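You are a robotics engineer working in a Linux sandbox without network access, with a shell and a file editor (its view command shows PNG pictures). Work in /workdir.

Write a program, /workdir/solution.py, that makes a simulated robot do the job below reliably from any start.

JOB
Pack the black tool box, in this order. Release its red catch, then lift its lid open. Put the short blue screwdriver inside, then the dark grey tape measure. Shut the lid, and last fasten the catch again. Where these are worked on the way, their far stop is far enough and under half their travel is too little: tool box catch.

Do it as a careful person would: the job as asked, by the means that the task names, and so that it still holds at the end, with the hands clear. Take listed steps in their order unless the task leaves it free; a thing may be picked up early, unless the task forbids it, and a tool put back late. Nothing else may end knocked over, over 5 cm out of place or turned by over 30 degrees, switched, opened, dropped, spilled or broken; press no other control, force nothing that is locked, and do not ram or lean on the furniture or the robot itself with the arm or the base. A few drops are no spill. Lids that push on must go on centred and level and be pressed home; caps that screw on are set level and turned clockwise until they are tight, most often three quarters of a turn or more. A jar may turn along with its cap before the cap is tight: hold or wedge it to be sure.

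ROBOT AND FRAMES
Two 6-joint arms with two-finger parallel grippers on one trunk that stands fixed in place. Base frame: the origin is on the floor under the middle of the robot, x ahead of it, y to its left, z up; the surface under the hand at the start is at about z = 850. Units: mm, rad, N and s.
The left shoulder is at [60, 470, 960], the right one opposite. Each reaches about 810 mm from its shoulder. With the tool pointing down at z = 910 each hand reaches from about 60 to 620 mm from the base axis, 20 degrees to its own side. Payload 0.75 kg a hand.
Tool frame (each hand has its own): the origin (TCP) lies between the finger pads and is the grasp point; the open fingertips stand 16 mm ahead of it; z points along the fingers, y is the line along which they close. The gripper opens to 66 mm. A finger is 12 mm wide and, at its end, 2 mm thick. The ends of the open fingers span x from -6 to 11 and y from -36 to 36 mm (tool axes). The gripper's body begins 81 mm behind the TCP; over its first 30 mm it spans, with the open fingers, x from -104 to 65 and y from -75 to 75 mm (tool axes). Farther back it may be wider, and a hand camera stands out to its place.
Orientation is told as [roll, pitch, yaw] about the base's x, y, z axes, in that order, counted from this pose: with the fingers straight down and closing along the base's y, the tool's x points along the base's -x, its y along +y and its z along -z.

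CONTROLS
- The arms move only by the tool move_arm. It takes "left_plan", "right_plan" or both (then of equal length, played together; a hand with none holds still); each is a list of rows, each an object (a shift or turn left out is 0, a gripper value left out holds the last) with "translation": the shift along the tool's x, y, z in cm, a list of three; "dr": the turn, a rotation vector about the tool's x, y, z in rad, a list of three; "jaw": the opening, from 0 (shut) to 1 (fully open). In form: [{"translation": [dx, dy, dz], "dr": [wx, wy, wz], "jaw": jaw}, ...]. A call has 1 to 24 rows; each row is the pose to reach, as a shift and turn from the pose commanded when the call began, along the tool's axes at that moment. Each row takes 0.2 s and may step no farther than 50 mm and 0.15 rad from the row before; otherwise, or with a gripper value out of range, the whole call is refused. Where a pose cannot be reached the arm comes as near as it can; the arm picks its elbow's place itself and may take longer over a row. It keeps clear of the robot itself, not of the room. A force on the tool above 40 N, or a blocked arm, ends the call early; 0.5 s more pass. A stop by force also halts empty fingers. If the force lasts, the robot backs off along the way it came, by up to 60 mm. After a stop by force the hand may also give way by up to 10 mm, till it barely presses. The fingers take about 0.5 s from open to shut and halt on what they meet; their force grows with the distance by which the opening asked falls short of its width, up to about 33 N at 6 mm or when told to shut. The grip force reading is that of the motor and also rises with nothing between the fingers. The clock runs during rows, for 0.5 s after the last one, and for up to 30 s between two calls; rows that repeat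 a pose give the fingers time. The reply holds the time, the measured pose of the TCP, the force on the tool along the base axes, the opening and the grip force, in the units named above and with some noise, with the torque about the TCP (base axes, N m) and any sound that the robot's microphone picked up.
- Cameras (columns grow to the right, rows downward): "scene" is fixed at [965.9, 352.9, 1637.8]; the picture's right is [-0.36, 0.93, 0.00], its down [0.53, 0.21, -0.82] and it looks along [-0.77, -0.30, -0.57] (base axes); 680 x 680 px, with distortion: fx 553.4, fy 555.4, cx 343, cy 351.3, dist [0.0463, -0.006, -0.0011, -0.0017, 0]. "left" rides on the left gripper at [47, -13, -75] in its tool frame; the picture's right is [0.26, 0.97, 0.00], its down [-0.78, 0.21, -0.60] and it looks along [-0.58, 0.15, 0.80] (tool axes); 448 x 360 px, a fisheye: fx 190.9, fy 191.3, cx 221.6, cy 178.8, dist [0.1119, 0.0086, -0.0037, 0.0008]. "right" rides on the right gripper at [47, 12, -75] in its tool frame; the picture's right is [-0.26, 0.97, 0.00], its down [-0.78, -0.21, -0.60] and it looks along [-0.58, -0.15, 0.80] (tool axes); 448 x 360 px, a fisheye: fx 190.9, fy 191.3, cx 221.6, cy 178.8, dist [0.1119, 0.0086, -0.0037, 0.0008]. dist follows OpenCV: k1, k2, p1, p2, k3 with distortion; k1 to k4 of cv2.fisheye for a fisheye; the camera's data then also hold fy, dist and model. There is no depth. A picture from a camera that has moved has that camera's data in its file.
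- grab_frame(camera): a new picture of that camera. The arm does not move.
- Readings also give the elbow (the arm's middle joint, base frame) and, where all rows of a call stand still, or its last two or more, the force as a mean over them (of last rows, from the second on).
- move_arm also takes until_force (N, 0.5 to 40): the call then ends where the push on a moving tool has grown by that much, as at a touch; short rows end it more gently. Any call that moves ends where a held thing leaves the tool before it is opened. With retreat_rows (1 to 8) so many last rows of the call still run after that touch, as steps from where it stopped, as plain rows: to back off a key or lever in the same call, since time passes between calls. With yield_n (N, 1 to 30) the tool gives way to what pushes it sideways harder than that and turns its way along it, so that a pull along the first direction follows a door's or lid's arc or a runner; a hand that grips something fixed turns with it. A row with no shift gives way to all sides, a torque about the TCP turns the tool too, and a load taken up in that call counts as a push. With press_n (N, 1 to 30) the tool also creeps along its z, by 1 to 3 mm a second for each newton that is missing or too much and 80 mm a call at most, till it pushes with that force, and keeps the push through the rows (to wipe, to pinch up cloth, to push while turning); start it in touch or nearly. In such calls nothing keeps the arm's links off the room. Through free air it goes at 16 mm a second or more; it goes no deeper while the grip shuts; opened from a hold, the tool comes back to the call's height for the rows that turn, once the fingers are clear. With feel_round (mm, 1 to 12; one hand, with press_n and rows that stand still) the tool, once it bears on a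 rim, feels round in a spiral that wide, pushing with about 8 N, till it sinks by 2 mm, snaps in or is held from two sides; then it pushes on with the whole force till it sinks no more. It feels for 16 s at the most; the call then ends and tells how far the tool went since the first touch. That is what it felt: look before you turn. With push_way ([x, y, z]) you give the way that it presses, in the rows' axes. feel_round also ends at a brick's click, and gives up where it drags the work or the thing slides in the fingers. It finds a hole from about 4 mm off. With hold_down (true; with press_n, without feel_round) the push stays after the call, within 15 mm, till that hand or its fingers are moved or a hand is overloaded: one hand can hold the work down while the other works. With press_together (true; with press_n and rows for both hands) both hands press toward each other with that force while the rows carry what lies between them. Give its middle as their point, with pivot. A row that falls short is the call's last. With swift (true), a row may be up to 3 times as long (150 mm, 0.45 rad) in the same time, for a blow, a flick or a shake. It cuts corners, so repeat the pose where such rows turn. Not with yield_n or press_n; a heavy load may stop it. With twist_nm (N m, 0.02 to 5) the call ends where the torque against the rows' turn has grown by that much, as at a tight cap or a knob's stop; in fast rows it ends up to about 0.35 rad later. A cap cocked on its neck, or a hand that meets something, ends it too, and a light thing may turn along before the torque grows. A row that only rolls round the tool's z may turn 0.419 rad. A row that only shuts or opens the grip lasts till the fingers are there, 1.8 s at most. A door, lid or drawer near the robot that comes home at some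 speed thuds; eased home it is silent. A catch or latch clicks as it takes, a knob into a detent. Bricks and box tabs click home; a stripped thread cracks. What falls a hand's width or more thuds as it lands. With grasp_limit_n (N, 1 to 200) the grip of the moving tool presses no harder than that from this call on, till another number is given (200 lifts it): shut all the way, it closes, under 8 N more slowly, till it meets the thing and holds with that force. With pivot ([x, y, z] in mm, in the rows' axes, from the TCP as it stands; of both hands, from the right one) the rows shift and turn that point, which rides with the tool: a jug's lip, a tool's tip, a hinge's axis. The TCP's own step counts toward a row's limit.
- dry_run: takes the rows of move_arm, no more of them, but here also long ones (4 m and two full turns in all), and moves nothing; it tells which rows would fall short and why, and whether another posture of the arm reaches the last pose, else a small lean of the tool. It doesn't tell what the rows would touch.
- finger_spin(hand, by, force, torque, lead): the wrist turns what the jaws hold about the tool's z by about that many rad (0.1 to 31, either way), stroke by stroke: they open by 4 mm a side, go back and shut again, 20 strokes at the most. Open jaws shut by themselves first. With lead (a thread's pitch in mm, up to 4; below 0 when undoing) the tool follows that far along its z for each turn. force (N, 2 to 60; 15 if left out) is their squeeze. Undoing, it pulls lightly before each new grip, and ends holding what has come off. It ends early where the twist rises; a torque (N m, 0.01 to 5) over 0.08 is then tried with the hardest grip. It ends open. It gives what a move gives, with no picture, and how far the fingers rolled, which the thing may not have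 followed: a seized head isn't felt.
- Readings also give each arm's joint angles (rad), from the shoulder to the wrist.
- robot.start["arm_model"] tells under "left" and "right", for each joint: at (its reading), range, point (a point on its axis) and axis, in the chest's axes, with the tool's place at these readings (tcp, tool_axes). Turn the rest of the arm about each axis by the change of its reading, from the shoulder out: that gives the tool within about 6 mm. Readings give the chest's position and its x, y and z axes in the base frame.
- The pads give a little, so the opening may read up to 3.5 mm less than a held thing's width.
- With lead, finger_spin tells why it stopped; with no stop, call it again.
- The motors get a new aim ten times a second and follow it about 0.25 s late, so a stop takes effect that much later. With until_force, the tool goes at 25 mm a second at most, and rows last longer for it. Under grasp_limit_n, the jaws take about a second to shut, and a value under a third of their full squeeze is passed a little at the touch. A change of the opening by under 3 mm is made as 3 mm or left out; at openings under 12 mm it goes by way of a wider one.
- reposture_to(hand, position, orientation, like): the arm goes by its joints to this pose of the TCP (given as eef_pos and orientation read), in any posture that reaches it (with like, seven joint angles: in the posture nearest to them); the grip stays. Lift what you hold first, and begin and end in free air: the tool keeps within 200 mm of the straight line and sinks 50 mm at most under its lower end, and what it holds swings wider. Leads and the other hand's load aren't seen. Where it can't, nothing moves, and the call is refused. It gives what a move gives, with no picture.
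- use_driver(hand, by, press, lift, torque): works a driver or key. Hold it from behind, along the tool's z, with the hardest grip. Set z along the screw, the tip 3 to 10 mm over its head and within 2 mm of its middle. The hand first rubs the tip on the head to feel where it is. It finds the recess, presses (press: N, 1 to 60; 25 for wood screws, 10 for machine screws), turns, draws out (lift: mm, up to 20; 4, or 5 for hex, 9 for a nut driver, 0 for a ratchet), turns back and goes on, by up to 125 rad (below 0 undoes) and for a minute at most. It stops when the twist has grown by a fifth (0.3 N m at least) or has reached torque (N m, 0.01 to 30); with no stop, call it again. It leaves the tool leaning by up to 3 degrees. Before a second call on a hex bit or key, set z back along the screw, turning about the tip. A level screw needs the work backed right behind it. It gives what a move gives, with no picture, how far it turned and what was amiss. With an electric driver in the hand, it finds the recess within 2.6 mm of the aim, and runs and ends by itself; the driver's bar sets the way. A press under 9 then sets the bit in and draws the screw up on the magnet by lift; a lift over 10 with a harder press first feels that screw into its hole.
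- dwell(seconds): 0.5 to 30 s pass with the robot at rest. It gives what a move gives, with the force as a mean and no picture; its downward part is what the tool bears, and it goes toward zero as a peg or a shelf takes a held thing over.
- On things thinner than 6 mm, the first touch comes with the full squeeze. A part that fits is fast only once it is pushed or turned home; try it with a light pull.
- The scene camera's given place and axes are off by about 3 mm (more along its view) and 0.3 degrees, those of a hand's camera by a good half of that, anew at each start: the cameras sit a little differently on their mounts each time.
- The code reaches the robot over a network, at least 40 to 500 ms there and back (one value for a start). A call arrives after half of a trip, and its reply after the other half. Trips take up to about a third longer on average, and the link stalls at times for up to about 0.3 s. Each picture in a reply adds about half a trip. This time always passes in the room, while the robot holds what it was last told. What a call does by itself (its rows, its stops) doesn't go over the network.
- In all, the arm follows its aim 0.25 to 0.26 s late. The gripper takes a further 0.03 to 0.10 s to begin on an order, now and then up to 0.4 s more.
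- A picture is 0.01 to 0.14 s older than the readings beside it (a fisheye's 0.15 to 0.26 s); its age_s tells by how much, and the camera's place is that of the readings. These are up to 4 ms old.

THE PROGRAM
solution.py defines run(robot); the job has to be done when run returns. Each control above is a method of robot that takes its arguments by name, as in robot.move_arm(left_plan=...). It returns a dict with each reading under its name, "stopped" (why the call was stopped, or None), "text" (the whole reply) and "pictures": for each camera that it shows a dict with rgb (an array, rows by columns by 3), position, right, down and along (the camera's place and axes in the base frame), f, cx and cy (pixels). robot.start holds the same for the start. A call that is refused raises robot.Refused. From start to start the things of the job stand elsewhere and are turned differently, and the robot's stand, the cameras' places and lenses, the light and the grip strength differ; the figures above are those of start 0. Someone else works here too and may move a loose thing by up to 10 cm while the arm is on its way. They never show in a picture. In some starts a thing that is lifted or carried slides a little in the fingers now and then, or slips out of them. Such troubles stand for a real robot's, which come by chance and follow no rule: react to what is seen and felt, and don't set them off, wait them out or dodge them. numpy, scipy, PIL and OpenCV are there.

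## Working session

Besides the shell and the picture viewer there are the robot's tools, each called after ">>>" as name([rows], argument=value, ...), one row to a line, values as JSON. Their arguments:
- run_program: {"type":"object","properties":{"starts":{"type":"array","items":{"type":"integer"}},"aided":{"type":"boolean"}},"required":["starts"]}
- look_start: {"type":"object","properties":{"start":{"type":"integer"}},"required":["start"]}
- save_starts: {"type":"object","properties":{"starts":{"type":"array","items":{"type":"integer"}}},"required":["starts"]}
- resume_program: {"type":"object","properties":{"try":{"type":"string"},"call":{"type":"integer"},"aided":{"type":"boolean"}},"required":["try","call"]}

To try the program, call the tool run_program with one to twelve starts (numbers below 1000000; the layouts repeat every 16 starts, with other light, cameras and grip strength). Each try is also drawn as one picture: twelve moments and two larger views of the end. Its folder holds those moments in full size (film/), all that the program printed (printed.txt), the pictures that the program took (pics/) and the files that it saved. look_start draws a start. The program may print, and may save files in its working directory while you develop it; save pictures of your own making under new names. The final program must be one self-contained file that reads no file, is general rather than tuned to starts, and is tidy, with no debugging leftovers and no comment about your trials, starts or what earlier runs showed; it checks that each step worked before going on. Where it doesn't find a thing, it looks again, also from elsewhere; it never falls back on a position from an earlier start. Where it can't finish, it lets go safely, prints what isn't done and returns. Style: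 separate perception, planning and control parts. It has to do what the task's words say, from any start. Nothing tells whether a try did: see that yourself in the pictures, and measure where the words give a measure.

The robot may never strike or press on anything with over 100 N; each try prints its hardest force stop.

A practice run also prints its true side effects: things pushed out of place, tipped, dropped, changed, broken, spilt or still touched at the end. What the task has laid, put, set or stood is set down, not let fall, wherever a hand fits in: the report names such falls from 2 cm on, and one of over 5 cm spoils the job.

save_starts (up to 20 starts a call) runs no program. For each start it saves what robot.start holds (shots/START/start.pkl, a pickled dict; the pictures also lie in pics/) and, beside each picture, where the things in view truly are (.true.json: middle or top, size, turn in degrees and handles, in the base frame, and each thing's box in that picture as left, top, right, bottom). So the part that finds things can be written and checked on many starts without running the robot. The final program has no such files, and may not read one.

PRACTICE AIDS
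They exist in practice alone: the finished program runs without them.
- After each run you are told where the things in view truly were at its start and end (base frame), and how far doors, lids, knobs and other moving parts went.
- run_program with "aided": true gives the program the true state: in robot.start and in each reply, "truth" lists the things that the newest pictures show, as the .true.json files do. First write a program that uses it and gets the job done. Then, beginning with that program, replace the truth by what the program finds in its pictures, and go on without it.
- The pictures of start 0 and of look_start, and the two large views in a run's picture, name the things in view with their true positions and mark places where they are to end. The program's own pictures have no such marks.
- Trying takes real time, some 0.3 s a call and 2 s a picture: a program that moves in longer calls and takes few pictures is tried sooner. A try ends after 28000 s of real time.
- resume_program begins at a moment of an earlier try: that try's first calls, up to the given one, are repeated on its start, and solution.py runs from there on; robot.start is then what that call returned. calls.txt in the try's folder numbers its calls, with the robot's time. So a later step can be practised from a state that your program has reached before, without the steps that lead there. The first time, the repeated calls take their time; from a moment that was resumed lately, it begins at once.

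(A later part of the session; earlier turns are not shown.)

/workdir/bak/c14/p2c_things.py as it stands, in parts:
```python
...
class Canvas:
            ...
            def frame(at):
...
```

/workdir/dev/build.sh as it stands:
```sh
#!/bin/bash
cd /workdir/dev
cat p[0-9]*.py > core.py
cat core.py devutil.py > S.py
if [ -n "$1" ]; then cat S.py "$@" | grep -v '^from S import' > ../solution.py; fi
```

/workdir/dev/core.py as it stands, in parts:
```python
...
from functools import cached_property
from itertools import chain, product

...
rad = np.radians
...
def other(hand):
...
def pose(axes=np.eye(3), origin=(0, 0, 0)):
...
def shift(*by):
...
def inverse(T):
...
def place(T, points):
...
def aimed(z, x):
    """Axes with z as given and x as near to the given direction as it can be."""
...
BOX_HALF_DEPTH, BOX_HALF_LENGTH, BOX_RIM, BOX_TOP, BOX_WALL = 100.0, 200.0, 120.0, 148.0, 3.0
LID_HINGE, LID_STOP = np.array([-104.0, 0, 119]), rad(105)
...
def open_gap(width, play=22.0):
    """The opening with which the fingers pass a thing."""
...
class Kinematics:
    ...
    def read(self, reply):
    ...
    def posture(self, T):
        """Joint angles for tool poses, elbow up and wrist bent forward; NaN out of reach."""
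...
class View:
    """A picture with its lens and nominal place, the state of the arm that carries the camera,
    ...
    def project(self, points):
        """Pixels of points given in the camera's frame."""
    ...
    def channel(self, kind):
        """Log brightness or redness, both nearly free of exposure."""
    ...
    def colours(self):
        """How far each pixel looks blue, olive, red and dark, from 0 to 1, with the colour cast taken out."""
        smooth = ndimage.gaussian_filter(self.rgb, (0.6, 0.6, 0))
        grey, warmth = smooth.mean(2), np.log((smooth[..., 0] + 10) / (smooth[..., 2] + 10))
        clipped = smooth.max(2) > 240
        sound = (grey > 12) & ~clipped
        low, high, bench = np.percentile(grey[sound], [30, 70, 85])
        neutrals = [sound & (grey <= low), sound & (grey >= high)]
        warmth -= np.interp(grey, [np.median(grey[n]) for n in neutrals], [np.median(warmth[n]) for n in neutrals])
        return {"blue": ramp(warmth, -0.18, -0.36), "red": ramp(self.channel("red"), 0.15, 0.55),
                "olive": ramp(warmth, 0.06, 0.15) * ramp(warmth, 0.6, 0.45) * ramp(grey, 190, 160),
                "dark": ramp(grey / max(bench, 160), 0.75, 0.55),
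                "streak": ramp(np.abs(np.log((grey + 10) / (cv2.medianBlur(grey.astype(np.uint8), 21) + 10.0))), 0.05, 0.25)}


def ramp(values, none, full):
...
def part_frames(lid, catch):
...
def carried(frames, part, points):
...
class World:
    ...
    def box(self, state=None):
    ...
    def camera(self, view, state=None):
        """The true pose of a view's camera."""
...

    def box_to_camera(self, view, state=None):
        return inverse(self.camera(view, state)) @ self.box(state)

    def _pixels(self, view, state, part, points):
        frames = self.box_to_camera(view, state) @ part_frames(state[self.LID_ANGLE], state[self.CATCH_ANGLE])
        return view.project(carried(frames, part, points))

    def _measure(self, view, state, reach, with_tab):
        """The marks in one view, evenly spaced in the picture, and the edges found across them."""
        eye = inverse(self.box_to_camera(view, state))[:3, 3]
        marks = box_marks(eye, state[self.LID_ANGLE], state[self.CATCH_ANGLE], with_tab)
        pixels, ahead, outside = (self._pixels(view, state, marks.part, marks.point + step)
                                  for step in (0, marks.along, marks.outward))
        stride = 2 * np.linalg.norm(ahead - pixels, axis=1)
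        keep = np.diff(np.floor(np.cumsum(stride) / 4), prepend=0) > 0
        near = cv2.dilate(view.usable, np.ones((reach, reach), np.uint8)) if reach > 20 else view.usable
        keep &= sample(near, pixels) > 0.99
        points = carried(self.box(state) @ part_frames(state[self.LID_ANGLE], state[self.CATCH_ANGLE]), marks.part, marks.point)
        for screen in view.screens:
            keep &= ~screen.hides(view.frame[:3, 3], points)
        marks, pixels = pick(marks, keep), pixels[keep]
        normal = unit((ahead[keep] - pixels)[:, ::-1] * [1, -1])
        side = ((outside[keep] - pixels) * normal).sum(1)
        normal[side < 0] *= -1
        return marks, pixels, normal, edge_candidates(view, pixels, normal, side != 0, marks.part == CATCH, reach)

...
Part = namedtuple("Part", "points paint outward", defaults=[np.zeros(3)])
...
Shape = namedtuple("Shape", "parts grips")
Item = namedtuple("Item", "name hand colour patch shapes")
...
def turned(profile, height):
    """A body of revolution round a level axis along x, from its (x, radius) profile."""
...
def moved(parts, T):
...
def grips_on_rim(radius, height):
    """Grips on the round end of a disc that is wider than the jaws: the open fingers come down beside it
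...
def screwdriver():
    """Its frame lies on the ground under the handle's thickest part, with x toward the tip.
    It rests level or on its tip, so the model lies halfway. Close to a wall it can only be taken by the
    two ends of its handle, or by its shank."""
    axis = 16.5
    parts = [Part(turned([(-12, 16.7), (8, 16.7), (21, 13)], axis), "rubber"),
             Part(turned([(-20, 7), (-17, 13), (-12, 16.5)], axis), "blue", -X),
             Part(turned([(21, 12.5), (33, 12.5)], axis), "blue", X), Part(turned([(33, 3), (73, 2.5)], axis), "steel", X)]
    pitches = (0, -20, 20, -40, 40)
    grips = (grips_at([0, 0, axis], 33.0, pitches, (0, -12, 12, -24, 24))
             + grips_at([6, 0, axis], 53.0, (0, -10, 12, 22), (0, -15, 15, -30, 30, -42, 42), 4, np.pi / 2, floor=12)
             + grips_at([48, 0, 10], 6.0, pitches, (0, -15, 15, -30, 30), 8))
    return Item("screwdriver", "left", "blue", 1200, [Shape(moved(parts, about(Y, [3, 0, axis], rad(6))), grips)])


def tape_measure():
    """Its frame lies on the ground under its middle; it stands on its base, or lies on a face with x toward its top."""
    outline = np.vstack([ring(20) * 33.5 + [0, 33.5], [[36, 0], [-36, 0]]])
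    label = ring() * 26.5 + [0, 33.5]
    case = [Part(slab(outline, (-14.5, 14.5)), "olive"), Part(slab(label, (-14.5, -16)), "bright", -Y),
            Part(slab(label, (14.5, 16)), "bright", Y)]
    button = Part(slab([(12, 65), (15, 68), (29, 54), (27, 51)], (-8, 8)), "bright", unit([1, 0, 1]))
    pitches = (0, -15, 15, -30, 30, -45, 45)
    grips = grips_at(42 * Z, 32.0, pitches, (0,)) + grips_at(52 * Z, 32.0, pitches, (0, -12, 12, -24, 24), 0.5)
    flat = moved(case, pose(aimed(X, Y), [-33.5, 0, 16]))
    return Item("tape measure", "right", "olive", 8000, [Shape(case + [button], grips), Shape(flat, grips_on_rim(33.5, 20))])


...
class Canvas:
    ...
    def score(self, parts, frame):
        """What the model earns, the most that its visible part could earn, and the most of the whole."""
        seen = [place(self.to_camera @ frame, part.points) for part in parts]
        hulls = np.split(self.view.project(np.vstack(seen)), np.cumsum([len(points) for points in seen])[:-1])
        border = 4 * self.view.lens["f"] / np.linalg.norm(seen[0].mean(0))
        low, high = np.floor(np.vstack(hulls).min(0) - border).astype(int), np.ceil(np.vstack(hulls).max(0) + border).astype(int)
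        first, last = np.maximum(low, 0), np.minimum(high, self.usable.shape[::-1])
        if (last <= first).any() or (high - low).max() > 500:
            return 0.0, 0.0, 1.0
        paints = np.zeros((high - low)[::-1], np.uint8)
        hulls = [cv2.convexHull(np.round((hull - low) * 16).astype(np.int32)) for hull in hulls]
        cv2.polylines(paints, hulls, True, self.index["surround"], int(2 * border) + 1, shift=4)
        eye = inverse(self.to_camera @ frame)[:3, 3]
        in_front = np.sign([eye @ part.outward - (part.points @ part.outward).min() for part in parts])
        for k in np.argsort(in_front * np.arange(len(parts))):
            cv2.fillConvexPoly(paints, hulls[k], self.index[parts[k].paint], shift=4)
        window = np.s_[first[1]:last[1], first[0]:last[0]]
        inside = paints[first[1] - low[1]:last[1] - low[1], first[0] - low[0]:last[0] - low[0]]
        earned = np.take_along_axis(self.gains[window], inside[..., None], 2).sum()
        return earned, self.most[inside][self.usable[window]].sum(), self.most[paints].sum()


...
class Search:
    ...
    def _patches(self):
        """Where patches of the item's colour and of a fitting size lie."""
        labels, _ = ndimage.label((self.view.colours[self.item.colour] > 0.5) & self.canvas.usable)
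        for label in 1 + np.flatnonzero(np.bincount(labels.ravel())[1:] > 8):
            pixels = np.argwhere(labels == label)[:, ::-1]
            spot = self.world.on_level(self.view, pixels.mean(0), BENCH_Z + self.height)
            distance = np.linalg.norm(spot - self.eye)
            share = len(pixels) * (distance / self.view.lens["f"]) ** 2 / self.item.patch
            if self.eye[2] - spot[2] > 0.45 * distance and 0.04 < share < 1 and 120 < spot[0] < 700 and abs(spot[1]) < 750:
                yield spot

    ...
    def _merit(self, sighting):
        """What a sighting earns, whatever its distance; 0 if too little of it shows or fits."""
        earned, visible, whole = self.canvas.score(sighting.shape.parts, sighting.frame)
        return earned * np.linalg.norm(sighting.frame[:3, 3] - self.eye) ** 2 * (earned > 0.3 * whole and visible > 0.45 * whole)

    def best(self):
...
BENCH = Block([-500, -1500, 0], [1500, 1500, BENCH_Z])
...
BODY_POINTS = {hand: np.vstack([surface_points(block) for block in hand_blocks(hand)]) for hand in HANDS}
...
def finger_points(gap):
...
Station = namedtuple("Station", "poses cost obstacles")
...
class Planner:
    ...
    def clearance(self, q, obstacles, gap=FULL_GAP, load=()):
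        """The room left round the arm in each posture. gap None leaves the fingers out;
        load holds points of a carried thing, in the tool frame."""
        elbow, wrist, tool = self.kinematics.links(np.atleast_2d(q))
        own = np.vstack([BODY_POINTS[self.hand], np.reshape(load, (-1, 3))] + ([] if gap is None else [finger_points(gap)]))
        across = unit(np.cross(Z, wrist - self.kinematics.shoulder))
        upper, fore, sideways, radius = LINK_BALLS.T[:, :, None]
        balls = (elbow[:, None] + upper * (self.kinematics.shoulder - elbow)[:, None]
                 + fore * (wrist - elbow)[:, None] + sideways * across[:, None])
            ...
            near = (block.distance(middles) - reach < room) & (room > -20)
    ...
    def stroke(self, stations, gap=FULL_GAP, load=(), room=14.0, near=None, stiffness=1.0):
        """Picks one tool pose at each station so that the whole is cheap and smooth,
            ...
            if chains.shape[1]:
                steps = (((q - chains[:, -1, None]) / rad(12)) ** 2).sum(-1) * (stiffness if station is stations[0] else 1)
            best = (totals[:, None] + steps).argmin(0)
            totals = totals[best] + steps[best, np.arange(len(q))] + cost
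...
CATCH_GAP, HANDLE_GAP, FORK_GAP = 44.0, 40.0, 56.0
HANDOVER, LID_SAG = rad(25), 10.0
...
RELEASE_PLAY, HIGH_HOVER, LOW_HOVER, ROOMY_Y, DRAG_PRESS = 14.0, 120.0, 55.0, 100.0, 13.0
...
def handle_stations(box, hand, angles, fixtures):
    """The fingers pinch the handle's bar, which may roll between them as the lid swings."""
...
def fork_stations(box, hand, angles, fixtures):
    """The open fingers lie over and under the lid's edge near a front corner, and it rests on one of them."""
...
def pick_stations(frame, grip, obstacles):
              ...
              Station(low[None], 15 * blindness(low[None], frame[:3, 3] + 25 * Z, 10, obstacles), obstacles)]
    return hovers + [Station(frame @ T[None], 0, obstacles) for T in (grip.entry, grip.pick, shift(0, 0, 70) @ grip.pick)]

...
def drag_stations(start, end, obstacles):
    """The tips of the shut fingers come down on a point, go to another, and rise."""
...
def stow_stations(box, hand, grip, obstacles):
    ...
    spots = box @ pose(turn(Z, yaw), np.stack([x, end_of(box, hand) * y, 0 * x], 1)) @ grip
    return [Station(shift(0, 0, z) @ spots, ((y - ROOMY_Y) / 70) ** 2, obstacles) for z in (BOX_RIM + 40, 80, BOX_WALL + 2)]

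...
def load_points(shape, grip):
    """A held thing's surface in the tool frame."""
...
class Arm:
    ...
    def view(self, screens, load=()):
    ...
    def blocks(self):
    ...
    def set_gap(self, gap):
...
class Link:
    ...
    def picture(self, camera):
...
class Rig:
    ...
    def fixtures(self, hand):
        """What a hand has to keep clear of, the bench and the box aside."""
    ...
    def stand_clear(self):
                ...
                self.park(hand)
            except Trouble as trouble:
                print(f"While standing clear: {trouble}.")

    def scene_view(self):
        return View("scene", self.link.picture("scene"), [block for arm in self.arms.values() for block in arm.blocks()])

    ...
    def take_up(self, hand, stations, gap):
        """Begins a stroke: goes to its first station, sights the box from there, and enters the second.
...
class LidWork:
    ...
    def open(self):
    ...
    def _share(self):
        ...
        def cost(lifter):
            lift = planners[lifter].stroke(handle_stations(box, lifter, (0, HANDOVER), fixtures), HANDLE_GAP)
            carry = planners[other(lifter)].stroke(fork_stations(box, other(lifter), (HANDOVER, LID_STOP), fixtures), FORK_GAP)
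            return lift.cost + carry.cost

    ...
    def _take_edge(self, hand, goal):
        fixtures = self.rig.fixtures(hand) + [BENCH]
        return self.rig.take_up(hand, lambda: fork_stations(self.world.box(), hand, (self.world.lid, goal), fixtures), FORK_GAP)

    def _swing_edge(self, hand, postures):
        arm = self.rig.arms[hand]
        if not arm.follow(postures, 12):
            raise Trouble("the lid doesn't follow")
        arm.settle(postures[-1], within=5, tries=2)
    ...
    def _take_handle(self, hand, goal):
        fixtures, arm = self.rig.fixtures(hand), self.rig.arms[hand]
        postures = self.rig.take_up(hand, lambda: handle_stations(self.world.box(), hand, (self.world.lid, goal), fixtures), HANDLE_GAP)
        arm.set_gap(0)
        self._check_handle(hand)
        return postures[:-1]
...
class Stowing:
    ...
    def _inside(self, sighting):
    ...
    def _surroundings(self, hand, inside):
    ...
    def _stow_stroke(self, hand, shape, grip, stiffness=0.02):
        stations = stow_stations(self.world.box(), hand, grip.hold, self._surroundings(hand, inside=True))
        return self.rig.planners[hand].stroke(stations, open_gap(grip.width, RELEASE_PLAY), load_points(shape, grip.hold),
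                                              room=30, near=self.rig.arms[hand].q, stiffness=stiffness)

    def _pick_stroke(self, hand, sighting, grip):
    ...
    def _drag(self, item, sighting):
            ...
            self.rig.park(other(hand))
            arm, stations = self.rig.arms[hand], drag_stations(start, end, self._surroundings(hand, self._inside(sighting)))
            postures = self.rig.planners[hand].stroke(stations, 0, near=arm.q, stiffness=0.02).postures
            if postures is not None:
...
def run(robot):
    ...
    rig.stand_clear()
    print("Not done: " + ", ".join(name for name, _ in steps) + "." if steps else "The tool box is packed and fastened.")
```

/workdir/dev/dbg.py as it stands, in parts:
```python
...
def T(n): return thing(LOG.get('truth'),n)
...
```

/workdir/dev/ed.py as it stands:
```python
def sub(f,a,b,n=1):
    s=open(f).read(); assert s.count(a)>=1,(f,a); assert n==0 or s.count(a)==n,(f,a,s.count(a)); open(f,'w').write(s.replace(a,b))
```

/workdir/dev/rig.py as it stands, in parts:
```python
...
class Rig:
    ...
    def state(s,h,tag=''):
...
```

```bash
cd /workdir/dev; python -m pyflakes core.py 2>&1 | head; awk 'length>120{print FILENAME":"FNR": "length}' p[0-9]*.py; python - <<'E'
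import re,ast
s=open('core.py').read()
t=ast.parse(s)
names=set()
for n in ast.walk(t):
    if isinstance(n,(ast.FunctionDef,ast.ClassDef)): names.add(n.name)
    if isinstance(n,ast.Assign) and n.col_offset<=4:
        for x in ast.walk(n.targets[0]):
            if isinstance(x,ast.Name): names.add(x.id)
    if isinstance(n,(ast.Import,ast.ImportFrom)):
        for a in n.names: names.add(a.asname or a.name)
for n in sorted(names):
    if len(re.findall(r'\b'+n+r'\b',s))<2: print('unused',n)
E
```

```text
python3.13: No module named pyflakes
p2a_camera.py:98: 125
p2b_world.py:193: 128
p2c_things.py:63: 123
p2c_things.py:81: 125
p2c_things.py:107: 129
p2c_things.py:172: 123
p2c_things.py:202: 129
p3a_planning.py:91: 124
p3a_planning.py:127: 123
p3b_strokes.py:105: 122
p3b_strokes.py:128: 124
p5_rig.py:57: 121
p6_job.py:116: 127
p6_job.py:124: 128
p6_job.py:141: 136
p6_job.py:253: 122
p6_job.py:281: 124
p6_job.py:420: 121
unused chain
unused run
```

```bash
cd /workdir/dev; python - <<'E'
from ed import sub
sub('p1_geometry.py','from itertools import chain, product','from itertools import product')
sub('p2a_camera.py','''        return {"blue": ramp(warmth, -0.18, -0.36), "red": ramp(self.channel("red"), 0.15, 0.55),
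                "olive": ramp(warmth, 0.06, 0.15) * ramp(warmth, 0.6, 0.45) * ramp(grey, 190, 160),
                "dark": ramp(grey / max(bench, 160), 0.75, 0.55),
                "streak": ramp(np.abs(np.log((grey + 10) / (cv2.medianBlur(grey.astype(np.uint8), 21) + 10.0))), 0.05, 0.25)}''',
'''        contrast = np.abs(np.log((grey + 10) / (cv2.medianBlur(grey.astype(np.uint8), 21) + 10.0)))
        return {"blue": ramp(warmth, -0.18, -0.36), "red": ramp(self.channel("red"), 0.15, 0.55),
                "olive": ramp(warmth, 0.06, 0.15) * ramp(warmth, 0.6, 0.45) * ramp(grey, 190, 160),
                "dark": ramp(grey / max(bench, 160), 0.75, 0.55), "streak": ramp(contrast, 0.05, 0.25)}''')
sub('p2a_camera.py','''        """How far each pixel looks blue, olive, red and dark, from 0 to 1, with the colour cast taken out."""''',
'''        """How far each pixel looks blue, red, olive, dark or part of a streak, from 0 to 1, free of colour cast."""''')
sub('p2b_world.py','''        points = carried(self.box(state) @ part_frames(state[self.LID_ANGLE], state[self.CATCH_ANGLE]), marks.part, marks.point)
''','''        points = carried(self._parts(state), marks.part, marks.point)
''')
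sub('p2b_world.py','''    def box_to_camera(self, view, state=None):
        return inverse(self.camera(view, state)) @ self.box(state)

    def _pixels(self, view, state, part, points):
        frames = self.box_to_camera(view, state) @ part_frames(state[self.LID_ANGLE], state[self.CATCH_ANGLE])
        return view.project(carried(frames, part, points))
''','''    def _parts(self, state):
        return self.box(state) @ part_frames(state[self.LID_ANGLE], state[self.CATCH_ANGLE])

    def _pixels(self, view, state, part, points):
        return view.project(carried(inverse(self.camera(view, state)) @ self._parts(state), part, points))
''')
sub('p2b_world.py','''        eye = inverse(self.box_to_camera(view, state))[:3, 3]
''','''        eye = place(inverse(self.box(state)), self.camera(view, state)[:3, 3])
''')
sub('p2c_things.py','''             Part(turned([(21, 12.5), (33, 12.5)], axis), "blue", X), Part(turned([(33, 3), (73, 2.5)], axis), "steel", X)]''',
'''             Part(turned([(21, 12.5), (33, 12.5)], axis), "blue", X),
             Part(turned([(33, 3), (73, 2.5)], axis), "steel", X)]''')
sub('p2c_things.py','''    flat = moved(case, pose(aimed(X, Y), [-33.5, 0, 16]))
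    return Item("tape measure", "right", "olive", 8000, [Shape(case + [button], grips), Shape(flat, grips_on_rim(33.5, 20))])''',
'''    flat = Shape(moved(case, pose(aimed(X, Y), [-33.5, 0, 16])), grips_on_rim(33.5, 20))
    return Item("tape measure", "right", "olive", 8000, [Shape(case + [button], grips), flat])''')
sub('p2c_things.py','''        hulls = np.split(self.view.project(np.vstack(seen)), np.cumsum([len(points) for points in seen])[:-1])
        border = 4 * self.view.lens["f"] / np.linalg.norm(seen[0].mean(0))
        low, high = np.floor(np.vstack(hulls).min(0) - border).astype(int), np.ceil(np.vstack(hulls).max(0) + border).astype(int)
''','''        pixels = self.view.project(np.vstack(seen))
        hulls = np.split(pixels, np.cumsum([len(points) for points in seen])[:-1])
        border = 4 * self.view.lens["f"] / np.linalg.norm(seen[0].mean(0))
        low, high = np.floor(pixels.min(0) - border).astype(int), np.ceil(pixels.max(0) + border).astype(int)
''')
sub('p2c_things.py','''            if self.eye[2] - spot[2] > 0.45 * distance and 0.04 < share < 1 and 120 < spot[0] < 700 and abs(spot[1]) < 750:
''','''            on_bench = 120 < spot[0] < 700 and abs(spot[1]) < 750
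            if on_bench and self.eye[2] - spot[2] > 0.45 * distance and 0.04 < share < 1:
''')
sub('p2c_things.py','''        return earned * np.linalg.norm(sighting.frame[:3, 3] - self.eye) ** 2 * (earned > 0.3 * whole and visible > 0.45 * whole)
''','''        if earned <= 0.3 * whole or visible <= 0.45 * whole:
            return 0.0
        return earned * np.linalg.norm(sighting.frame[:3, 3] - self.eye) ** 2
''')
sub('p3a_planning.py','''        own = np.vstack([BODY_POINTS[self.hand], np.reshape(load, (-1, 3))] + ([] if gap is None else [finger_points(gap)]))
''','''        own = np.vstack([BODY_POINTS[self.hand], np.reshape(load, (-1, 3)), finger_points(gap)])
''')
sub('p3a_planning.py','''        """The room left round the arm in each posture. gap None leaves the fingers out;
        load holds points of a carried thing, in the tool frame."""''',
'''        """The room left round the arm in each posture; load holds points of a carried thing, in the tool frame."""''')
sub('p3a_planning.py','''                steps = (((q - chains[:, -1, None]) / rad(12)) ** 2).sum(-1) * (stiffness if station is stations[0] else 1)
''','''                weight = stiffness if station is stations[0] else 1
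                steps = weight * (((q - chains[:, -1, None]) / rad(12)) ** 2).sum(-1)
''')
sub('p3b_strokes.py','''    return hovers + [Station(frame @ T[None], 0, obstacles) for T in (grip.entry, grip.pick, shift(0, 0, 70) @ grip.pick)]''',
'''    lifted = shift(0, 0, 70) @ grip.pick
    return hovers + [Station(frame @ T[None], 0, obstacles) for T in (grip.entry, grip.pick, lifted)]''')
sub('p3b_strokes.py','''    return [Station(shift(0, 0, z) @ spots, ((y - ROOMY_Y) / 70) ** 2, obstacles) for z in (BOX_RIM + 40, 80, BOX_WALL + 2)]''',
'''    cost = ((y - ROOMY_Y) / 70) ** 2
    return [Station(shift(0, 0, z) @ spots, cost, obstacles) for z in (BOX_RIM + 40, 80, BOX_WALL + 2)]''')
sub('p5_rig.py','''        return View("scene", self.link.picture("scene"), [block for arm in self.arms.values() for block in arm.blocks()])''',
'''        screens = [block for arm in self.arms.values() for block in arm.blocks()]
        return View("scene", self.link.picture("scene"), screens)''')
sub('p6_job.py','''            lift = planners[lifter].stroke(handle_stations(box, lifter, (0, HANDOVER), fixtures), HANDLE_GAP)
            carry = planners[other(lifter)].stroke(fork_stations(box, other(lifter), (HANDOVER, LID_STOP), fixtures), FORK_GAP)
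''','''            carrier = other(lifter)
            lift = planners[lifter].stroke(handle_stations(box, lifter, (0, HANDOVER), fixtures), HANDLE_GAP)
            carry = planners[carrier].stroke(fork_stations(box, carrier, (HANDOVER, LID_STOP), fixtures), FORK_GAP)
''')
sub('p6_job.py','''        fixtures = self.rig.fixtures(hand) + [BENCH]
        return self.rig.take_up(hand, lambda: fork_stations(self.world.box(), hand, (self.world.lid, goal), fixtures), FORK_GAP)
''','''        world, fixtures = self.world, self.rig.fixtures(hand) + [BENCH]
        return self.rig.take_up(hand, lambda: fork_stations(world.box(), hand, (world.lid, goal), fixtures), FORK_GAP)
''')
sub('p6_job.py','''        fixtures, arm = self.rig.fixtures(hand), self.rig.arms[hand]
        postures = self.rig.take_up(hand, lambda: handle_stations(self.world.box(), hand, (self.world.lid, goal), fixtures), HANDLE_GAP)
        arm.set_gap(0)
''','''        rig, world, fixtures = self.rig, self.world, self.rig.fixtures(hand)
        postures = rig.take_up(hand, lambda: handle_stations(world.box(), hand, (world.lid, goal), fixtures), HANDLE_GAP)
        rig.arms[hand].set_gap(0)
''')
sub('p6_job.py','''        return self.rig.planners[hand].stroke(stations, open_gap(grip.width, RELEASE_PLAY), load_points(shape, grip.hold),
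                                              room=30, near=self.rig.arms[hand].q, stiffness=stiffness)
''','''        gap, load = open_gap(grip.width, RELEASE_PLAY), load_points(shape, grip.hold)
        return self.rig.planners[hand].stroke(stations, gap, load, 30, self.rig.arms[hand].q, stiffness)
''')
sub('p6_job.py','''            arm, stations = self.rig.arms[hand], drag_stations(start, end, self._surroundings(hand, self._inside(sighting)))
''','''            arm = self.rig.arms[hand]
            stations = drag_stations(start, end, self._surroundings(hand, self._inside(sighting)))
''')
sub('p6_job.py','''    print("Not done: " + ", ".join(name for name, _ in steps) + "." if steps else "The tool box is packed and fastened.")''',
'''    undone = ", ".join(name for name, _ in steps)
    print(f"Not done: {undone}." if undone else "The tool box is packed and fastened.")
''')
E
grep -n 'gap=None\|gap or 0\|, None,' p[0-9]*.py; awk 'length>120{print FILENAME":"FNR": "length}' p[0-9]*.py; grep -n box_to_camera *.py | grep -v '^S.py\|^core.py'; tail -c 200 p6_job.py | cat -A | tail -3
```

```text
p1_geometry.py:44:    angle = np.asarray(angle, float)[..., None, None]
p2a_camera.py:17:    def __init__(self, name, picture, screens=(), tool=None, q=None, gap=None, load=()):
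p2b_world.py:107:            information = (slope.T * w[:, None, :]) @ slope + np.eye(size)
p3a_planning.py:95:        points = own @ np.swapaxes(tool[:, :3, :3], 1, 2) + tool[:, None, :3, 3]
p3a_planning.py:143:                from_ends = np.linalg.norm(self.kinematics.tool(q)[:, None, :3, 3] - tips, axis=2)
p3b_strokes.py:83:    eyes, points = (poses @ HAND_CAMERA)[:, None, :3, 3], spot + radius * ring(8) @ [X, Y]
p4_control.py:74:    def follow(self, postures, speed=36.0, gap=None, rise=0.0):
p4_control.py:126:    def _play(self, aims, gap=None):
p5_rig.py:22:    def travel(self, hand, goal, gap=None, load=(), low=False):
p5_rig.py:25:        way = self.planners[hand].way(arm.q, goal, self.obstacles(hand, low), max(arm.gap, gap or 0), load)
p6_job.py:142: 121
    undone = ", ".join(name for name, _ in steps)$
    print(f"Not done: {undone}." if undone else "The tool box is packed and fastened.")$
$
```

```bash
cd /workdir/dev; python - <<'E'
from ed import sub
sub('p6_job.py','''        rig, world, fixtures = self.rig, self.world, self.rig.fixtures(hand)
        postures = rig.take_up(hand, lambda: handle_stations(world.box(), hand, (world.lid, goal), fixtures), HANDLE_GAP)
        rig.arms[hand].set_gap(0)
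''','''        def stations():
            return handle_stations(self.world.box(), hand, (self.world.lid, goal), self.rig.fixtures(hand))

        postures = self.rig.take_up(hand, stations, HANDLE_GAP)
        self.rig.arms[hand].set_gap(0)
''')
sub('p6_job.py','''        world, fixtures = self.world, self.rig.fixtures(hand) + [BENCH]
        return self.rig.take_up(hand, lambda: fork_stations(world.box(), hand, (world.lid, goal), fixtures), FORK_GAP)
''','''        def stations():
            return fork_stations(self.world.box(), hand, (self.world.lid, goal), self.rig.fixtures(hand) + [BENCH])

        return self.rig.take_up(hand, stations, FORK_GAP)
''')
sub('p6_job.py','''        except Trouble as trouble:
            print(f"While trying to {name}: {trouble}.")''','''        except (Trouble, ValueError) as trouble:
            print(f"While trying to {name}: {trouble}.")''')
s=open('p6_job.py').read().rstrip('\n')+'\n'; open('p6_job.py','w').write(s)
E
./build.sh; awk 'length>120{print FILENAME":"FNR": "length}' core.py; cp core.py ../solution.py; python -c "import ast;ast.parse(open('../solution.py').read())"
```

```text
(no output)
```

>>> run_program(starts=[1000,1001,1002,1003,1004,1005,1006,1007,1008,1009,1010,1011])

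```text
start 1000: the program ran to its end; ended at 277 s after 119 calls; force stops 0; side effects: none; picture: runs/020_start1000/film.png
truly, at the start (base frame, mm): tool box catch middle [272.0, 30.0, 961.0], turned to 0.0 degrees (shut 0.0, open 70.0); tool box lid middle [382.0, 14.0, 996.0], turned to -0.0 degrees (shut 0.0, open 105.0); stubby screwdriver middle [394.0, 333.0, 866.0], turned -31.0 degrees; tool box middle [386.0, 14.0, 912.0], turned -4.0 degrees; tape measure middle [280.0, -238.0, 883.0], turned 179.0 degrees
truly, at the end (base frame, mm): tool box catch middle [275.0, 24.0, 961.0], turned to 0.0 degrees (shut 0.0, open 70.0); tool box lid middle [385.0, 9.0, 996.0], turned to -0.0 degrees (shut 0.0, open 105.0); tool box middle [389.0, 8.0, 912.0], turned -3.0 degrees; bronze bush of cover one middle [570.0, 363.0, 884.0], slid to 0.0 (shut 0.0, open 14.0); press ram middle [720.0, 500.0, 1074.0], slid to -0.0 (shut 0.0, open 42.0); bearing cover middle [570.0, 363.0, 865.0], turned -90.0 degrees; press lever middle [741.0, 441.0, 1227.0], turned to -0.0 degrees (shut 0.0, open 95.0)
truly, parts that move: tool box catch turns from 0 (shut) to 70 (open) degrees: 0 at the start, 0 to 70 on the way, 0 at the end; tool box lid turns from 0 (shut) to 105 (open) degrees: -0 at the start, -0 to 105 on the way, -0 at the end; bronze bush of cover one slides from 0 (shut) to 14 (open) mm: 0 at the start, 0 to 0 on the way, 0 at the end; press ram slides from 0 (shut) to 42 (open) mm: -0 at the start, -0 to -0 on the way, -0 at the end; press lever turns from 0 (shut) to 95 (open) degrees: -0 at the start, -0 to -0 on the way, -0 at the end; bronze bush of cover two slides from 0 (shut) to 14 (open) mm: 0 at the start, 0 to 0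 on the way, 0 at the end; heater switch turns from 0 (shut) to 90 (open) degrees: 0 at the start, 0 to 0 on the way, 0 at the end; left bench drawer slides from 0 (shut) to 380 (open) mm: 0 at the start, 0 to 0 on the way, 0 at the end
The tool box is packed and fastened.

start 1001: the program ran to its end; ended at 257 s after 113 calls; force stops 0; side effects: none; picture: runs/020_start1001/film.png
truly, at the start (base frame, mm): tool box catch middle [317.0, 31.0, 961.0], turned to 0.0 degrees (shut 0.0, open 70.0); tool box lid middle [427.0, 13.0, 996.0], turned to -0.0 degrees (shut 0.0, open 105.0); stubby screwdriver middle [454.0, 289.0, 866.0], turned 57.0 degrees; tool box middle [431.0, 13.0, 912.0], turned -5.0 degrees; tape measure middle [435.0, -296.0, 883.0], turned 152.0 degrees
truly, at the end (base frame, mm): tool box catch middle [319.0, 24.0, 961.0], turned to 0.0 degrees (shut 0.0, open 70.0); tool box lid middle [429.0, 8.0, 996.0], turned to -0.0 degrees (shut 0.0, open 105.0); tool box middle [433.0, 8.0, 912.0], turned -4.0 degrees
truly, parts that move: tool box catch turns from 0 (shut) to 70 (open) degrees: 0 at the start, 0 to 70 on the way, 0 at the end; tool box lid turns from 0 (shut) to 105 (open) degrees: -0 at the start, -0 to 105 on the way, -0 at the end; bronze bush of cover one slides from 0 (shut) to 14 (open) mm: 0 at the start, 0 to 0 on the way, 0 at the end; bronze bush of cover two slides from 0 (shut) to 14 (open) mm: 0 at the start, 0 to 0 on the way, 0 at the end; press lever turns from 0 (shut) to 95 (open) degrees: -0 at the start, -0 to -0 on the way, -0 at the end; press ram slides from 0 (shut) to 42 (open) mm: -0 at the start, -0 to -0 on the way, -0 at the end; left bench drawer slides from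 0 (shut) to 380 (open) mm: 0 at the start, 0 to 0 on the way, 0 at the end; heater switch turns from 0 (shut) to 90 (open) degrees: 0 at the start, 0 to 0 on the way, 0 at the end
The tool box is packed and fastened.

start 1002: the program ran to its end; ended at 272 s after 116 calls; force stops 0; side effects: none; picture: runs/020_start1002/film.png
truly, at the start (base frame, mm): tool box catch middle [200.0, 59.0, 961.0], turned to 0.0 degrees (shut 0.0, open 70.0); tool box lid middle [311.0, 50.0, 996.0], turned to -0.0 degrees (shut 0.0, open 105.0); stubby screwdriver middle [326.0, 305.0, 866.0], turned -32.0 degrees; tool box middle [315.0, 50.0, 912.0], turned 0.0 degrees; tape measure middle [396.0, -291.0, 883.0], turned 147.0 degrees; bronze bush of cover one middle [511.0, 370.0, 884.0], slid to 0.0 (shut 0.0, open 14.0); ball bearing middle [511.0, 120.0, 859.0], turned -90.0 degrees; ball bearing middle [541.0, 230.0, 859.0], turned -90.0 degrees; bearing cover middle [511.0, 370.0, 865.0], turned -90.0 degrees
truly, at the end (base frame, mm): tool box catch middle [200.0, 54.0, 961.0], turned to 0.0 degrees (shut 0.0, open 70.0); tool box lid middle [311.0, 47.0, 996.0], turned to -0.0 degrees (shut 0.0, open 105.0); tool box middle [315.0, 47.0, 912.0], turned 1.0 degrees; bronze bush of cover one middle [511.0, 370.0, 884.0], slid to 0.0 (shut 0.0, open 14.0); bearing cover middle [511.0, 370.0, 865.0], turned -90.0 degrees
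truly, parts that move: tool box catch turns from 0 (shut) to 70 (open) degrees: 0 at the start, 0 to 70 on the way, 0 at the end; tool box lid turns from 0 (shut) to 105 (open) degrees: -0 at the start, -0 to 105 on the way, -0 at the end; bronze bush of cover one slides from 0 (shut) to 14 (open) mm: 0 at the start, 0 to 0 on the way, 0 at the end; press ram slides from 0 (shut) to 42 (open) mm: -0 at the start, -0 to -0 on the way, -0 at the end; press lever turns from 0 (shut) to 95 (open) degrees: -0 at the start, -0 to -0 on the way, -0 at the end; bronze bush of cover two slides from 0 (shut) to 14 (open) mm: 0 at the start, 0 to 0 on the way, 0 at the end; left bench drawer slides from 0 (shut) to 380 (open) mm: 0 at the start, 0 to 0 on the way, 0 at the end; right bench drawer slides from 0 (shut) to 380 (open) mm: 0 at the start, 0 to 0 on the way, 0 at the end
The tool box is packed and fastened.

start 1003: the program ran to its end; ended at 259 s after 117 calls; force stops 0; side effects: none; picture: runs/020_start1003/film.png
truly, at the start (base frame, mm): tool box catch middle [373.0, -41.0, 961.0], turned to 0.0 degrees (shut 0.0, open 70.0); tool box lid middle [484.0, -50.0, 996.0], turned to -0.0 degrees (shut 0.0, open 105.0); stubby screwdriver middle [459.0, 262.0, 866.0], turned -23.0 degrees; tool box middle [488.0, -50.0, 912.0], turned 0.0 degrees; tape measure middle [536.0, -304.0, 883.0], turned -4.0 degrees
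truly, at the end (base frame, mm): tool box catch middle [373.0, -44.0, 961.0], turned to 0.0 degrees (shut 0.0, open 70.0); tool box lid middle [484.0, -52.0, 996.0], turned to -0.0 degrees (shut 0.0, open 105.0); tool box middle [488.0, -52.0, 912.0], turned 0.0 degrees
truly, parts that move: tool box catch turns from 0 (shut) to 70 (open) degrees: 0 at the start, 0 to 70 on the way, 0 at the end; tool box lid turns from 0 (shut) to 105 (open) degrees: -0 at the start, -0 to 105 on the way, -0 at the end; right bench drawer slides from 0 (shut) to 380 (open) mm: 0 at the start, 0 to 0 on the way, 0 at the end; bronze bush of cover one slides from 0 (shut) to 14 (open) mm: 0 at the start, 0 to 0 on the way, 0 at the end; left bench drawer slides from 0 (shut) to 380 (open) mm: 0 at the start, 0 to 0 on the way, 0 at the end; bronze bush of cover two slides from 0 (shut) to 14 (open) mm: 0 at the start, 0 to 0 on the way, 0 at the end; heater switch turns from 0 (shut) to 90 (open) degrees: 0 at the start, 0 to 0 on the way, 0 at the end; press lever turns from 0 (shut) to 95 (open) degrees: -0 at the start, -0 to -0 on the way, -0 at the end
The tool box is packed and fastened.

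start 1004: the program ran to its end; ended at 251 s after 124 calls; force stops 0; side effects: none; picture: runs/020_start1004/film.png
truly, at the start (base frame, mm): tool box catch middle [465.0, -96.0, 961.0], turned to 0.0 degrees (shut 0.0, open 70.0); tool box lid middle [354.0, -97.0, 996.0], turned to -0.0 degrees (shut 0.0, open 105.0); stubby screwdriver middle [313.0, 283.0, 866.0], turned -54.0 degrees; tool box middle [350.0, -97.0, 912.0], turned -175.0 degrees; tape measure middle [407.0, -347.0, 883.0], turned -162.0 degrees; press ram middle [720.0, 500.0, 1074.0], slid to -0.0 (shut 0.0, open 42.0); grease tin middle [580.0, -125.0, 869.0], turned -90.0 degrees; press lever middle [741.0, 441.0, 1227.0], turned to -0.0 degrees (shut 0.0, open 95.0)
truly, at the end (base frame, mm): tool box catch middle [449.0, -97.0, 961.0], turned to 0.0 degrees (shut 0.0, open 70.0); tool box lid middle [338.0, -95.0, 996.0], turned to -0.0 degrees (shut 0.0, open 105.0); tool box middle [334.0, -95.0, 912.0], turned -177.0 degrees; tape measure middle [351.0, -181.0, 886.0], turned -101.0 degrees; press ram middle [720.0, 500.0, 1074.0], slid to -0.0 (shut 0.0, open 42.0); press lever middle [741.0, 441.0, 1227.0], turned to -0.0 degrees (shut 0.0, open 95.0)
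truly, parts that move: tool box catch turns from 0 (shut) to 70 (open) degrees: 0 at the start, 0 to 70 on the way, 0 at the end; tool box lid turns from 0 (shut) to 105 (open) degrees: -0 at the start, -0 to 105 on the way, -0 at the end; press ram slides from 0 (shut) to 42 (open) mm: -0 at the start, -0 to -0 on the way, -0 at the end; press lever turns from 0 (shut) to 95 (open) degrees: -0 at the start, -0 to -0 on the way, -0 at the end; bronze bush of cover one slides from 0 (shut) to 14 (open) mm: 0 at the start, 0 to 0 on the way, 0 at the end; right bench drawer slides from 0 (shut) to 380 (open) mm: 0 at the start, 0 to 0 on the way, 0 at the end; parts scale tare button slides from 0 (shut) to 2 (open) mm: -0 at the start, -0 to -0 on the way, -0 at the end; heater switch turns from 0 (shut) to 90 (open) degrees: 0 at the start, 0 to 0 on the way, 0 at the end
The tool box is packed and fastened.

start 1005: the program ran to its end; ended at 250 s after 120 calls; force stops 0; side effects: none; picture: runs/020_start1005/film.png
truly, at the start (base frame, mm): tool box catch middle [431.0, -103.0, 961.0], turned to 0.0 degrees (shut 0.0, open 70.0); tool box lid middle [321.0, -88.0, 996.0], turned to -0.0 degrees (shut 0.0, open 105.0); stubby screwdriver middle [310.0, 271.0, 866.0], turned -163.0 degrees; tool box middle [317.0, -88.0, 912.0], turned 177.0 degrees; tape measure middle [268.0, -367.0, 883.0], turned 134.0 degrees; grease tin middle [514.0, -150.0, 869.0], turned -90.0 degrees; press ram middle [720.0, 400.0, 1074.0], slid to -0.0 (shut 0.0, open 42.0); bronze bush of cover one middle [504.0, 220.0, 884.0], slid to 0.0 (shut 0.0, open 14.0)
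truly, at the end (base frame, mm): tool box catch middle [431.0, -103.0, 961.0], turned to 0.0 degrees (shut 0.0, open 70.0); tool box lid middle [321.0, -89.0, 996.0], turned to -0.0 degrees (shut 0.0, open 105.0); stubby screwdriver middle [292.0, -17.0, 867.0], turned -132.0 degrees; tool box middle [316.0, -88.0, 912.0], turned 177.0 degrees; tape measure middle [308.0, -144.0, 886.0], turned 160.0 degrees; press ram middle [720.0, 400.0, 1074.0], slid to -0.0 (shut 0.0, open 42.0); bronze bush of cover one middle [504.0, 220.0, 884.0], slid to 0.0 (shut 0.0, open 14.0)
truly, parts that move: tool box catch turns from 0 (shut) to 70 (open) degrees: 0 at the start, 0 to 70 on the way, 0 at the end; tool box lid turns from 0 (shut) to 105 (open) degrees: -0 at the start, -0 to 105 on the way, -0 at the end; press ram slides from 0 (shut) to 42 (open) mm: -0 at the start, -0 to -0 on the way, -0 at the end; bronze bush of cover one slides from 0 (shut) to 14 (open) mm: 0 at the start, 0 to 0 on the way, 0 at the end; bronze bush of cover two slides from 0 (shut) to 14 (open) mm: 0 at the start, 0 to 0 on the way, 0 at the end; left bench drawer slides from 0 (shut) to 380 (open) mm: 0 at the start, 0 to 0 on the way, 0 at the end; right bench drawer slides from 0 (shut) to 380 (open) mm: 0 at the start, 0 to 0 on the way, 0 at the end; heater switch turns from 0 (shut) to 90 (open) degrees: 0 at the start, 0 to 0 on the way, 0 at the end
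The tool box is packed and fastened.

start 1006: the program ran to its end; ended at 277 s after 118 calls; force stops 0; side effects: none; picture: runs/020_start1006/film.png
truly, at the start (base frame, mm): tool box catch middle [284.0, -7.0, 961.0], turned to 0.0 degrees (shut 0.0, open 70.0); tool box lid middle [395.0, -17.0, 996.0], turned to -0.0 degrees (shut 0.0, open 105.0); stubby screwdriver middle [394.0, 294.0, 866.0], turned -37.0 degrees; tool box middle [399.0, -17.0, 912.0], turned 0.0 degrees; tape measure middle [446.0, -339.0, 883.0], turned 112.0 degrees
truly, at the end (base frame, mm): tool box catch middle [286.0, -9.0, 961.0], turned to 0.0 degrees (shut 0.0, open 70.0); tool box lid middle [396.0, -18.0, 996.0], turned to -0.0 degrees (shut 0.0, open 105.0); tool box middle [400.0, -18.0, 912.0], turned 0.0 degrees
truly, parts that move: tool box catch turns from 0 (shut) to 70 (open) degrees: 0 at the start, 0 to 70 on the way, 0 at the end; tool box lid turns from 0 (shut) to 105 (open) degrees: -0 at the start, -0 to 105 on the way, -0 at the end; bronze bush of cover one slides from 0 (shut) to 14 (open) mm: 0 at the start, 0 to 0 on the way, 0 at the end; bronze bush of cover two slides from 0 (shut) to 14 (open) mm: 0 at the start, 0 to 0 on the way, 0 at the end; heater switch turns from 0 (shut) to 90 (open) degrees: 0 at the start, 0 to 0 on the way, 0 at the end; right bench drawer slides from 0 (shut) to 380 (open) mm: 0 at the start, 0 to 0 on the way, 0 at the end; parts scale tare button slides from 0 (shut) to 2 (open) mm: -0 at the start, -0 to -0 on the way, -0 at the end; left bench drawer slides from 0 (shut) to 380 (open) mm: 0 at the start, 0 to 0 on the way, 0 at the end
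The tool box is packed and fastened.

start 1007: the program ran to its end; ended at 283 s after 117 calls; force stops 0; side effects: none; picture: runs/020_start1007/film.png
truly, at the start (base frame, mm): tool box catch middle [241.0, 59.0, 961.0], turned to 0.0 degrees (shut 0.0, open 70.0); tool box lid middle [352.0, 50.0, 996.0], turned to -0.0 degrees (shut 0.0, open 105.0); stubby screwdriver middle [401.0, 398.0, 866.0], turned -139.0 degrees; tool box middle [356.0, 50.0, 912.0], turned 0.0 degrees; tape measure middle [312.0, -293.0, 883.0], turned 141.0 degrees; ball bearing middle [552.0, 120.0, 859.0], turned -90.0 degrees; bronze bush of cover one middle [552.0, 370.0, 884.0], slid to 0.0 (shut 0.0, open 14.0); ball bearing middle [582.0, 230.0, 859.0], turned -90.0 degrees
truly, at the end (base frame, mm): tool box catch middle [241.0, 54.0, 961.0], turned to 0.0 degrees (shut 0.0, open 70.0); tool box lid middle [352.0, 46.0, 996.0], turned to -0.0 degrees (shut 0.0, open 105.0); tool box middle [356.0, 46.0, 912.0], turned 1.0 degrees; bronze bush of cover one middle [552.0, 370.0, 884.0], slid to 0.0 (shut 0.0, open 14.0); bearing cover middle [552.0, 370.0, 865.0], turned -90.0 degrees
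truly, parts that move: tool box catch turns from 0 (shut) to 70 (open) degrees: 0 at the start, 0 to 70 on the way, 0 at the end; tool box lid turns from 0 (shut) to 105 (open) degrees: -0 at the start, -0 to 105 on the way, -0 at the end; bronze bush of cover one slides from 0 (shut) to 14 (open) mm: 0 at the start, 0 to 0 on the way, 0 at the end; bronze bush of cover two slides from 0 (shut) to 14 (open) mm: 0 at the start, 0 to 0 on the way, 0 at the end; left bench drawer slides from 0 (shut) to 380 (open) mm: 0 at the start, 0 to 0 on the way, 0 at the end; right bench drawer slides from 0 (shut) to 380 (open) mm: 0 at the start, 0 to 0 on the way, 0 at the end; parts scale tare button slides from 0 (shut) to 2 (open) mm: -0 at the start, -0 to -0 on the way, -0 at the end; press ram slides from 0 (shut) to 42 (open) mm: -0 at the start, -0 to -0 on the way, -0 at the end
The tool box is packed and fastened.

start 1008: the program ran to its end; ended at 279 s after 120 calls; force stops 0; side effects: none; picture: runs/020_start1008/film.png
truly, at the start (base frame, mm): tool box catch middle [455.0, -68.0, 961.0], turned to 0.0 degrees (shut 0.0, open 70.0); tool box lid middle [346.0, -89.0, 996.0], turned to -0.0 degrees (shut 0.0, open 105.0); stubby screwdriver middle [274.0, 339.0, 866.0], turned 138.0 degrees; tool box middle [342.0, -90.0, 912.0], turned -165.0 degrees; tape measure middle [317.0, -409.0, 883.0], turned -82.0 degrees; grease tin middle [580.0, -116.0, 869.0], turned -90.0 degrees; press ram middle [720.0, 500.0, 1074.0], slid to -0.0 (shut 0.0, open 42.0); press lever middle [741.0, 440.0, 1227.0], turned to -0.0 degrees (shut 0.0, open 95.0)
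truly, at the end (base frame, mm): tool box catch middle [456.0, -69.0, 961.0], turned to 0.0 degrees (shut 0.0, open 70.0); tool box lid middle [347.0, -89.0, 996.0], turned to -0.0 degrees (shut 0.0, open 105.0); tool box middle [343.0, -90.0, 912.0], turned -165.0 degrees
truly, parts that move: tool box catch turns from 0 (shut) to 70 (open) degrees: 0 at the start, 0 to 70 on the way, 0 at the end; tool box lid turns from 0 (shut) to 105 (open) degrees: -0 at the start, -0 to 105 on the way, -0 at the end; press ram slides from 0 (shut) to 42 (open) mm: -0 at the start, -0 to -0 on the way, -0 at the end; press lever turns from 0 (shut) to 95 (open) degrees: -0 at the start, -0 to -0 on the way, -0 at the end; bronze bush of cover one slides from 0 (shut) to 14 (open) mm: 0 at the start, 0 to 0 on the way, 0 at the end; right bench drawer slides from 0 (shut) to 380 (open) mm: 0 at the start, 0 to 0 on the way, 0 at the end; parts scale tare button slides from 0 (shut) to 2 (open) mm: -0 at the start, -0 to -0 on the way, -0 at the end; heater switch turns from 0 (shut) to 90 (open) degrees: 0 at the start, 0 to 0 on the way, 0 at the end
The tool box is packed and fastened.

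start 1009: the program ran to its end; ended at 269 s after 118 calls; force stops 0; side effects: none; picture: runs/020_start1009/film.png
truly, at the start (base frame, mm): tool box catch middle [221.0, -52.0, 961.0], turned to 0.0 degrees (shut 0.0, open 70.0); tool box lid middle [332.0, -52.0, 996.0], turned to -0.0 degrees (shut 0.0, open 105.0); stubby screwdriver middle [260.0, 259.0, 866.0], turned -157.0 degrees; tool box middle [336.0, -52.0, 912.0], turned 4.0 degrees; tape measure middle [320.0, -331.0, 883.0], turned 33.0 degrees; press ram middle [720.0, 500.0, 1074.0], slid to -0.0 (shut 0.0, open 42.0); press lever middle [741.0, 440.0, 1227.0], turned to -0.0 degrees (shut 0.0, open 95.0); grease tin middle [580.0, -114.0, 869.0], turned -90.0 degrees
truly, at the end (base frame, mm): tool box catch middle [221.0, -55.0, 961.0], turned to 0.0 degrees (shut 0.0, open 70.0); tool box lid middle [332.0, -55.0, 996.0], turned to -0.0 degrees (shut 0.0, open 105.0); tool box middle [337.0, -55.0, 912.0], turned 5.0 degrees; press ram middle [720.0, 500.0, 1074.0], slid to -0.0 (shut 0.0, open 42.0); press lever middle [741.0, 440.0, 1227.0], turned to -0.0 degrees (shut 0.0, open 95.0)
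truly, parts that move: tool box catch turns from 0 (shut) to 70 (open) degrees: 0 at the start, 0 to 70 on the way, 0 at the end; tool box lid turns from 0 (shut) to 105 (open) degrees: -0 at the start, -0 to 105 on the way, -0 at the end; press ram slides from 0 (shut) to 42 (open) mm: -0 at the start, -0 to -0 on the way, -0 at the end; press lever turns from 0 (shut) to 95 (open) degrees: -0 at the start, -0 to -0 on the way, -0 at the end; bronze bush of cover one slides from 0 (shut) to 14 (open) mm: 0 at the start, 0 to 0 on the way, 0 at the end; right bench drawer slides from 0 (shut) to 380 (open) mm: 0 at the start, 0 to 0 on the way, 0 at the end; left bench drawer slides from 0 (shut) to 380 (open) mm: 0 at the start, 0 to 0 on the way, 0 at the end; parts scale tare button slides from 0 (shut) to 2 (open) mm: -0 at the start, -0 to -0 on the way, -0 at the end
The tool box is packed and fastened.

start 1010: the program ran to its end; ended at 268 s after 116 calls; force stops 0; side effects: none; picture: runs/020_start1010/film.png
truly, at the start (base frame, mm): tool box catch middle [314.0, -25.0, 961.0], turned to 0.0 degrees (shut 0.0, open 70.0); tool box lid middle [422.0, -52.0, 996.0], turned to -0.0 degrees (shut 0.0, open 105.0); stubby screwdriver middle [461.0, 382.0, 866.0], turned -55.0 degrees; tool box middle [426.0, -53.0, 912.0], turned -9.0 degrees; tape measure middle [328.0, -389.0, 883.0], turned 99.0 degrees
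truly, at the end (base frame, mm): tool box catch middle [314.0, -29.0, 961.0], turned to 0.0 degrees (shut 0.0, open 70.0); tool box lid middle [422.0, -55.0, 996.0], turned to -0.0 degrees (shut 0.0, open 105.0); tool box middle [426.0, -55.0, 912.0], turned -9.0 degrees
truly, parts that move: tool box catch turns from 0 (shut) to 70 (open) degrees: 0 at the start, 0 to 70 on the way, 0 at the end; tool box lid turns from 0 (shut) to 105 (open) degrees: -0 at the start, -0 to 105 on the way, -0 at the end; right bench drawer slides from 0 (shut) to 380 (open) mm: 0 at the start, 0 to 0 on the way, 0 at the end; bronze bush of cover one slides from 0 (shut) to 14 (open) mm: 0 at the start, 0 to 0 on the way, 0 at the end; bronze bush of cover two slides from 0 (shut) to 14 (open) mm: 0 at the start, 0 to 0 on the way, 0 at the end; left bench drawer slides from 0 (shut) to 380 (open) mm: 0 at the start, 0 to 0 on the way, 0 at the end; heater switch turns from 0 (shut) to 90 (open) degrees: 0 at the start, 0 to 0 on the way, 0 at the end; parts scale tare button slides from 0 (shut) to 2 (open) mm: -0 at the start, -0 to -0 on the way, -0 at the end
The tool box is packed and fastened.

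start 1011: the program ran to its end; ended at 266 s after 121 calls; force stops 0; side effects: none; picture: runs/020_start1011/film.png
truly, at the start (base frame, mm): tool box catch middle [258.0, 22.0, 961.0], turned to 0.0 degrees (shut 0.0, open 70.0); tool box lid middle [368.0, 6.0, 996.0], turned to -0.0 degrees (shut 0.0, open 105.0); stubby screwdriver middle [368.0, 417.0, 866.0], turned 153.0 degrees; tool box middle [372.0, 6.0, 912.0], turned -4.0 degrees; tape measure middle [406.0, -397.0, 883.0], turned 77.0 degrees
truly, at the end (base frame, mm): tool box catch middle [259.0, 22.0, 961.0], turned to 0.0 degrees (shut 0.0, open 70.0); tool box lid middle [369.0, 6.0, 996.0], turned to -0.0 degrees (shut 0.0, open 105.0); tool box middle [373.0, 6.0, 912.0], turned -4.0 degrees
truly, parts that move: tool box catch turns from 0 (shut) to 70 (open) degrees: 0 at the start, 0 to 70 on the way, 0 at the end; tool box lid turns from 0 (shut) to 105 (open) degrees: -0 at the start, -0 to 105 on the way, -0 at the end; bronze bush of cover one slides from 0 (shut) to 14 (open) mm: 0 at the start, 0 to 0 on the way, 0 at the end; press ram slides from 0 (shut) to 42 (open) mm: -0 at the start, -0 to -0 on the way, -0 at the end; press lever turns from 0 (shut) to 95 (open) degrees: -0 at the start, -0 to -0 on the way, -0 at the end; left bench drawer slides from 0 (shut) to 380 (open) mm: 0 at the start, 0 to 0 on the way, 0 at the end; bronze bush of cover two slides from 0 (shut) to 14 (open) mm: 0 at the start, 0 to 0 on the way, 0 at the end; right bench drawer slides from 0 (shut) to 380 (open) mm: 0 at the start, 0 to 0 on the way, 0 at the end
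The tool box is packed and fastened.
```

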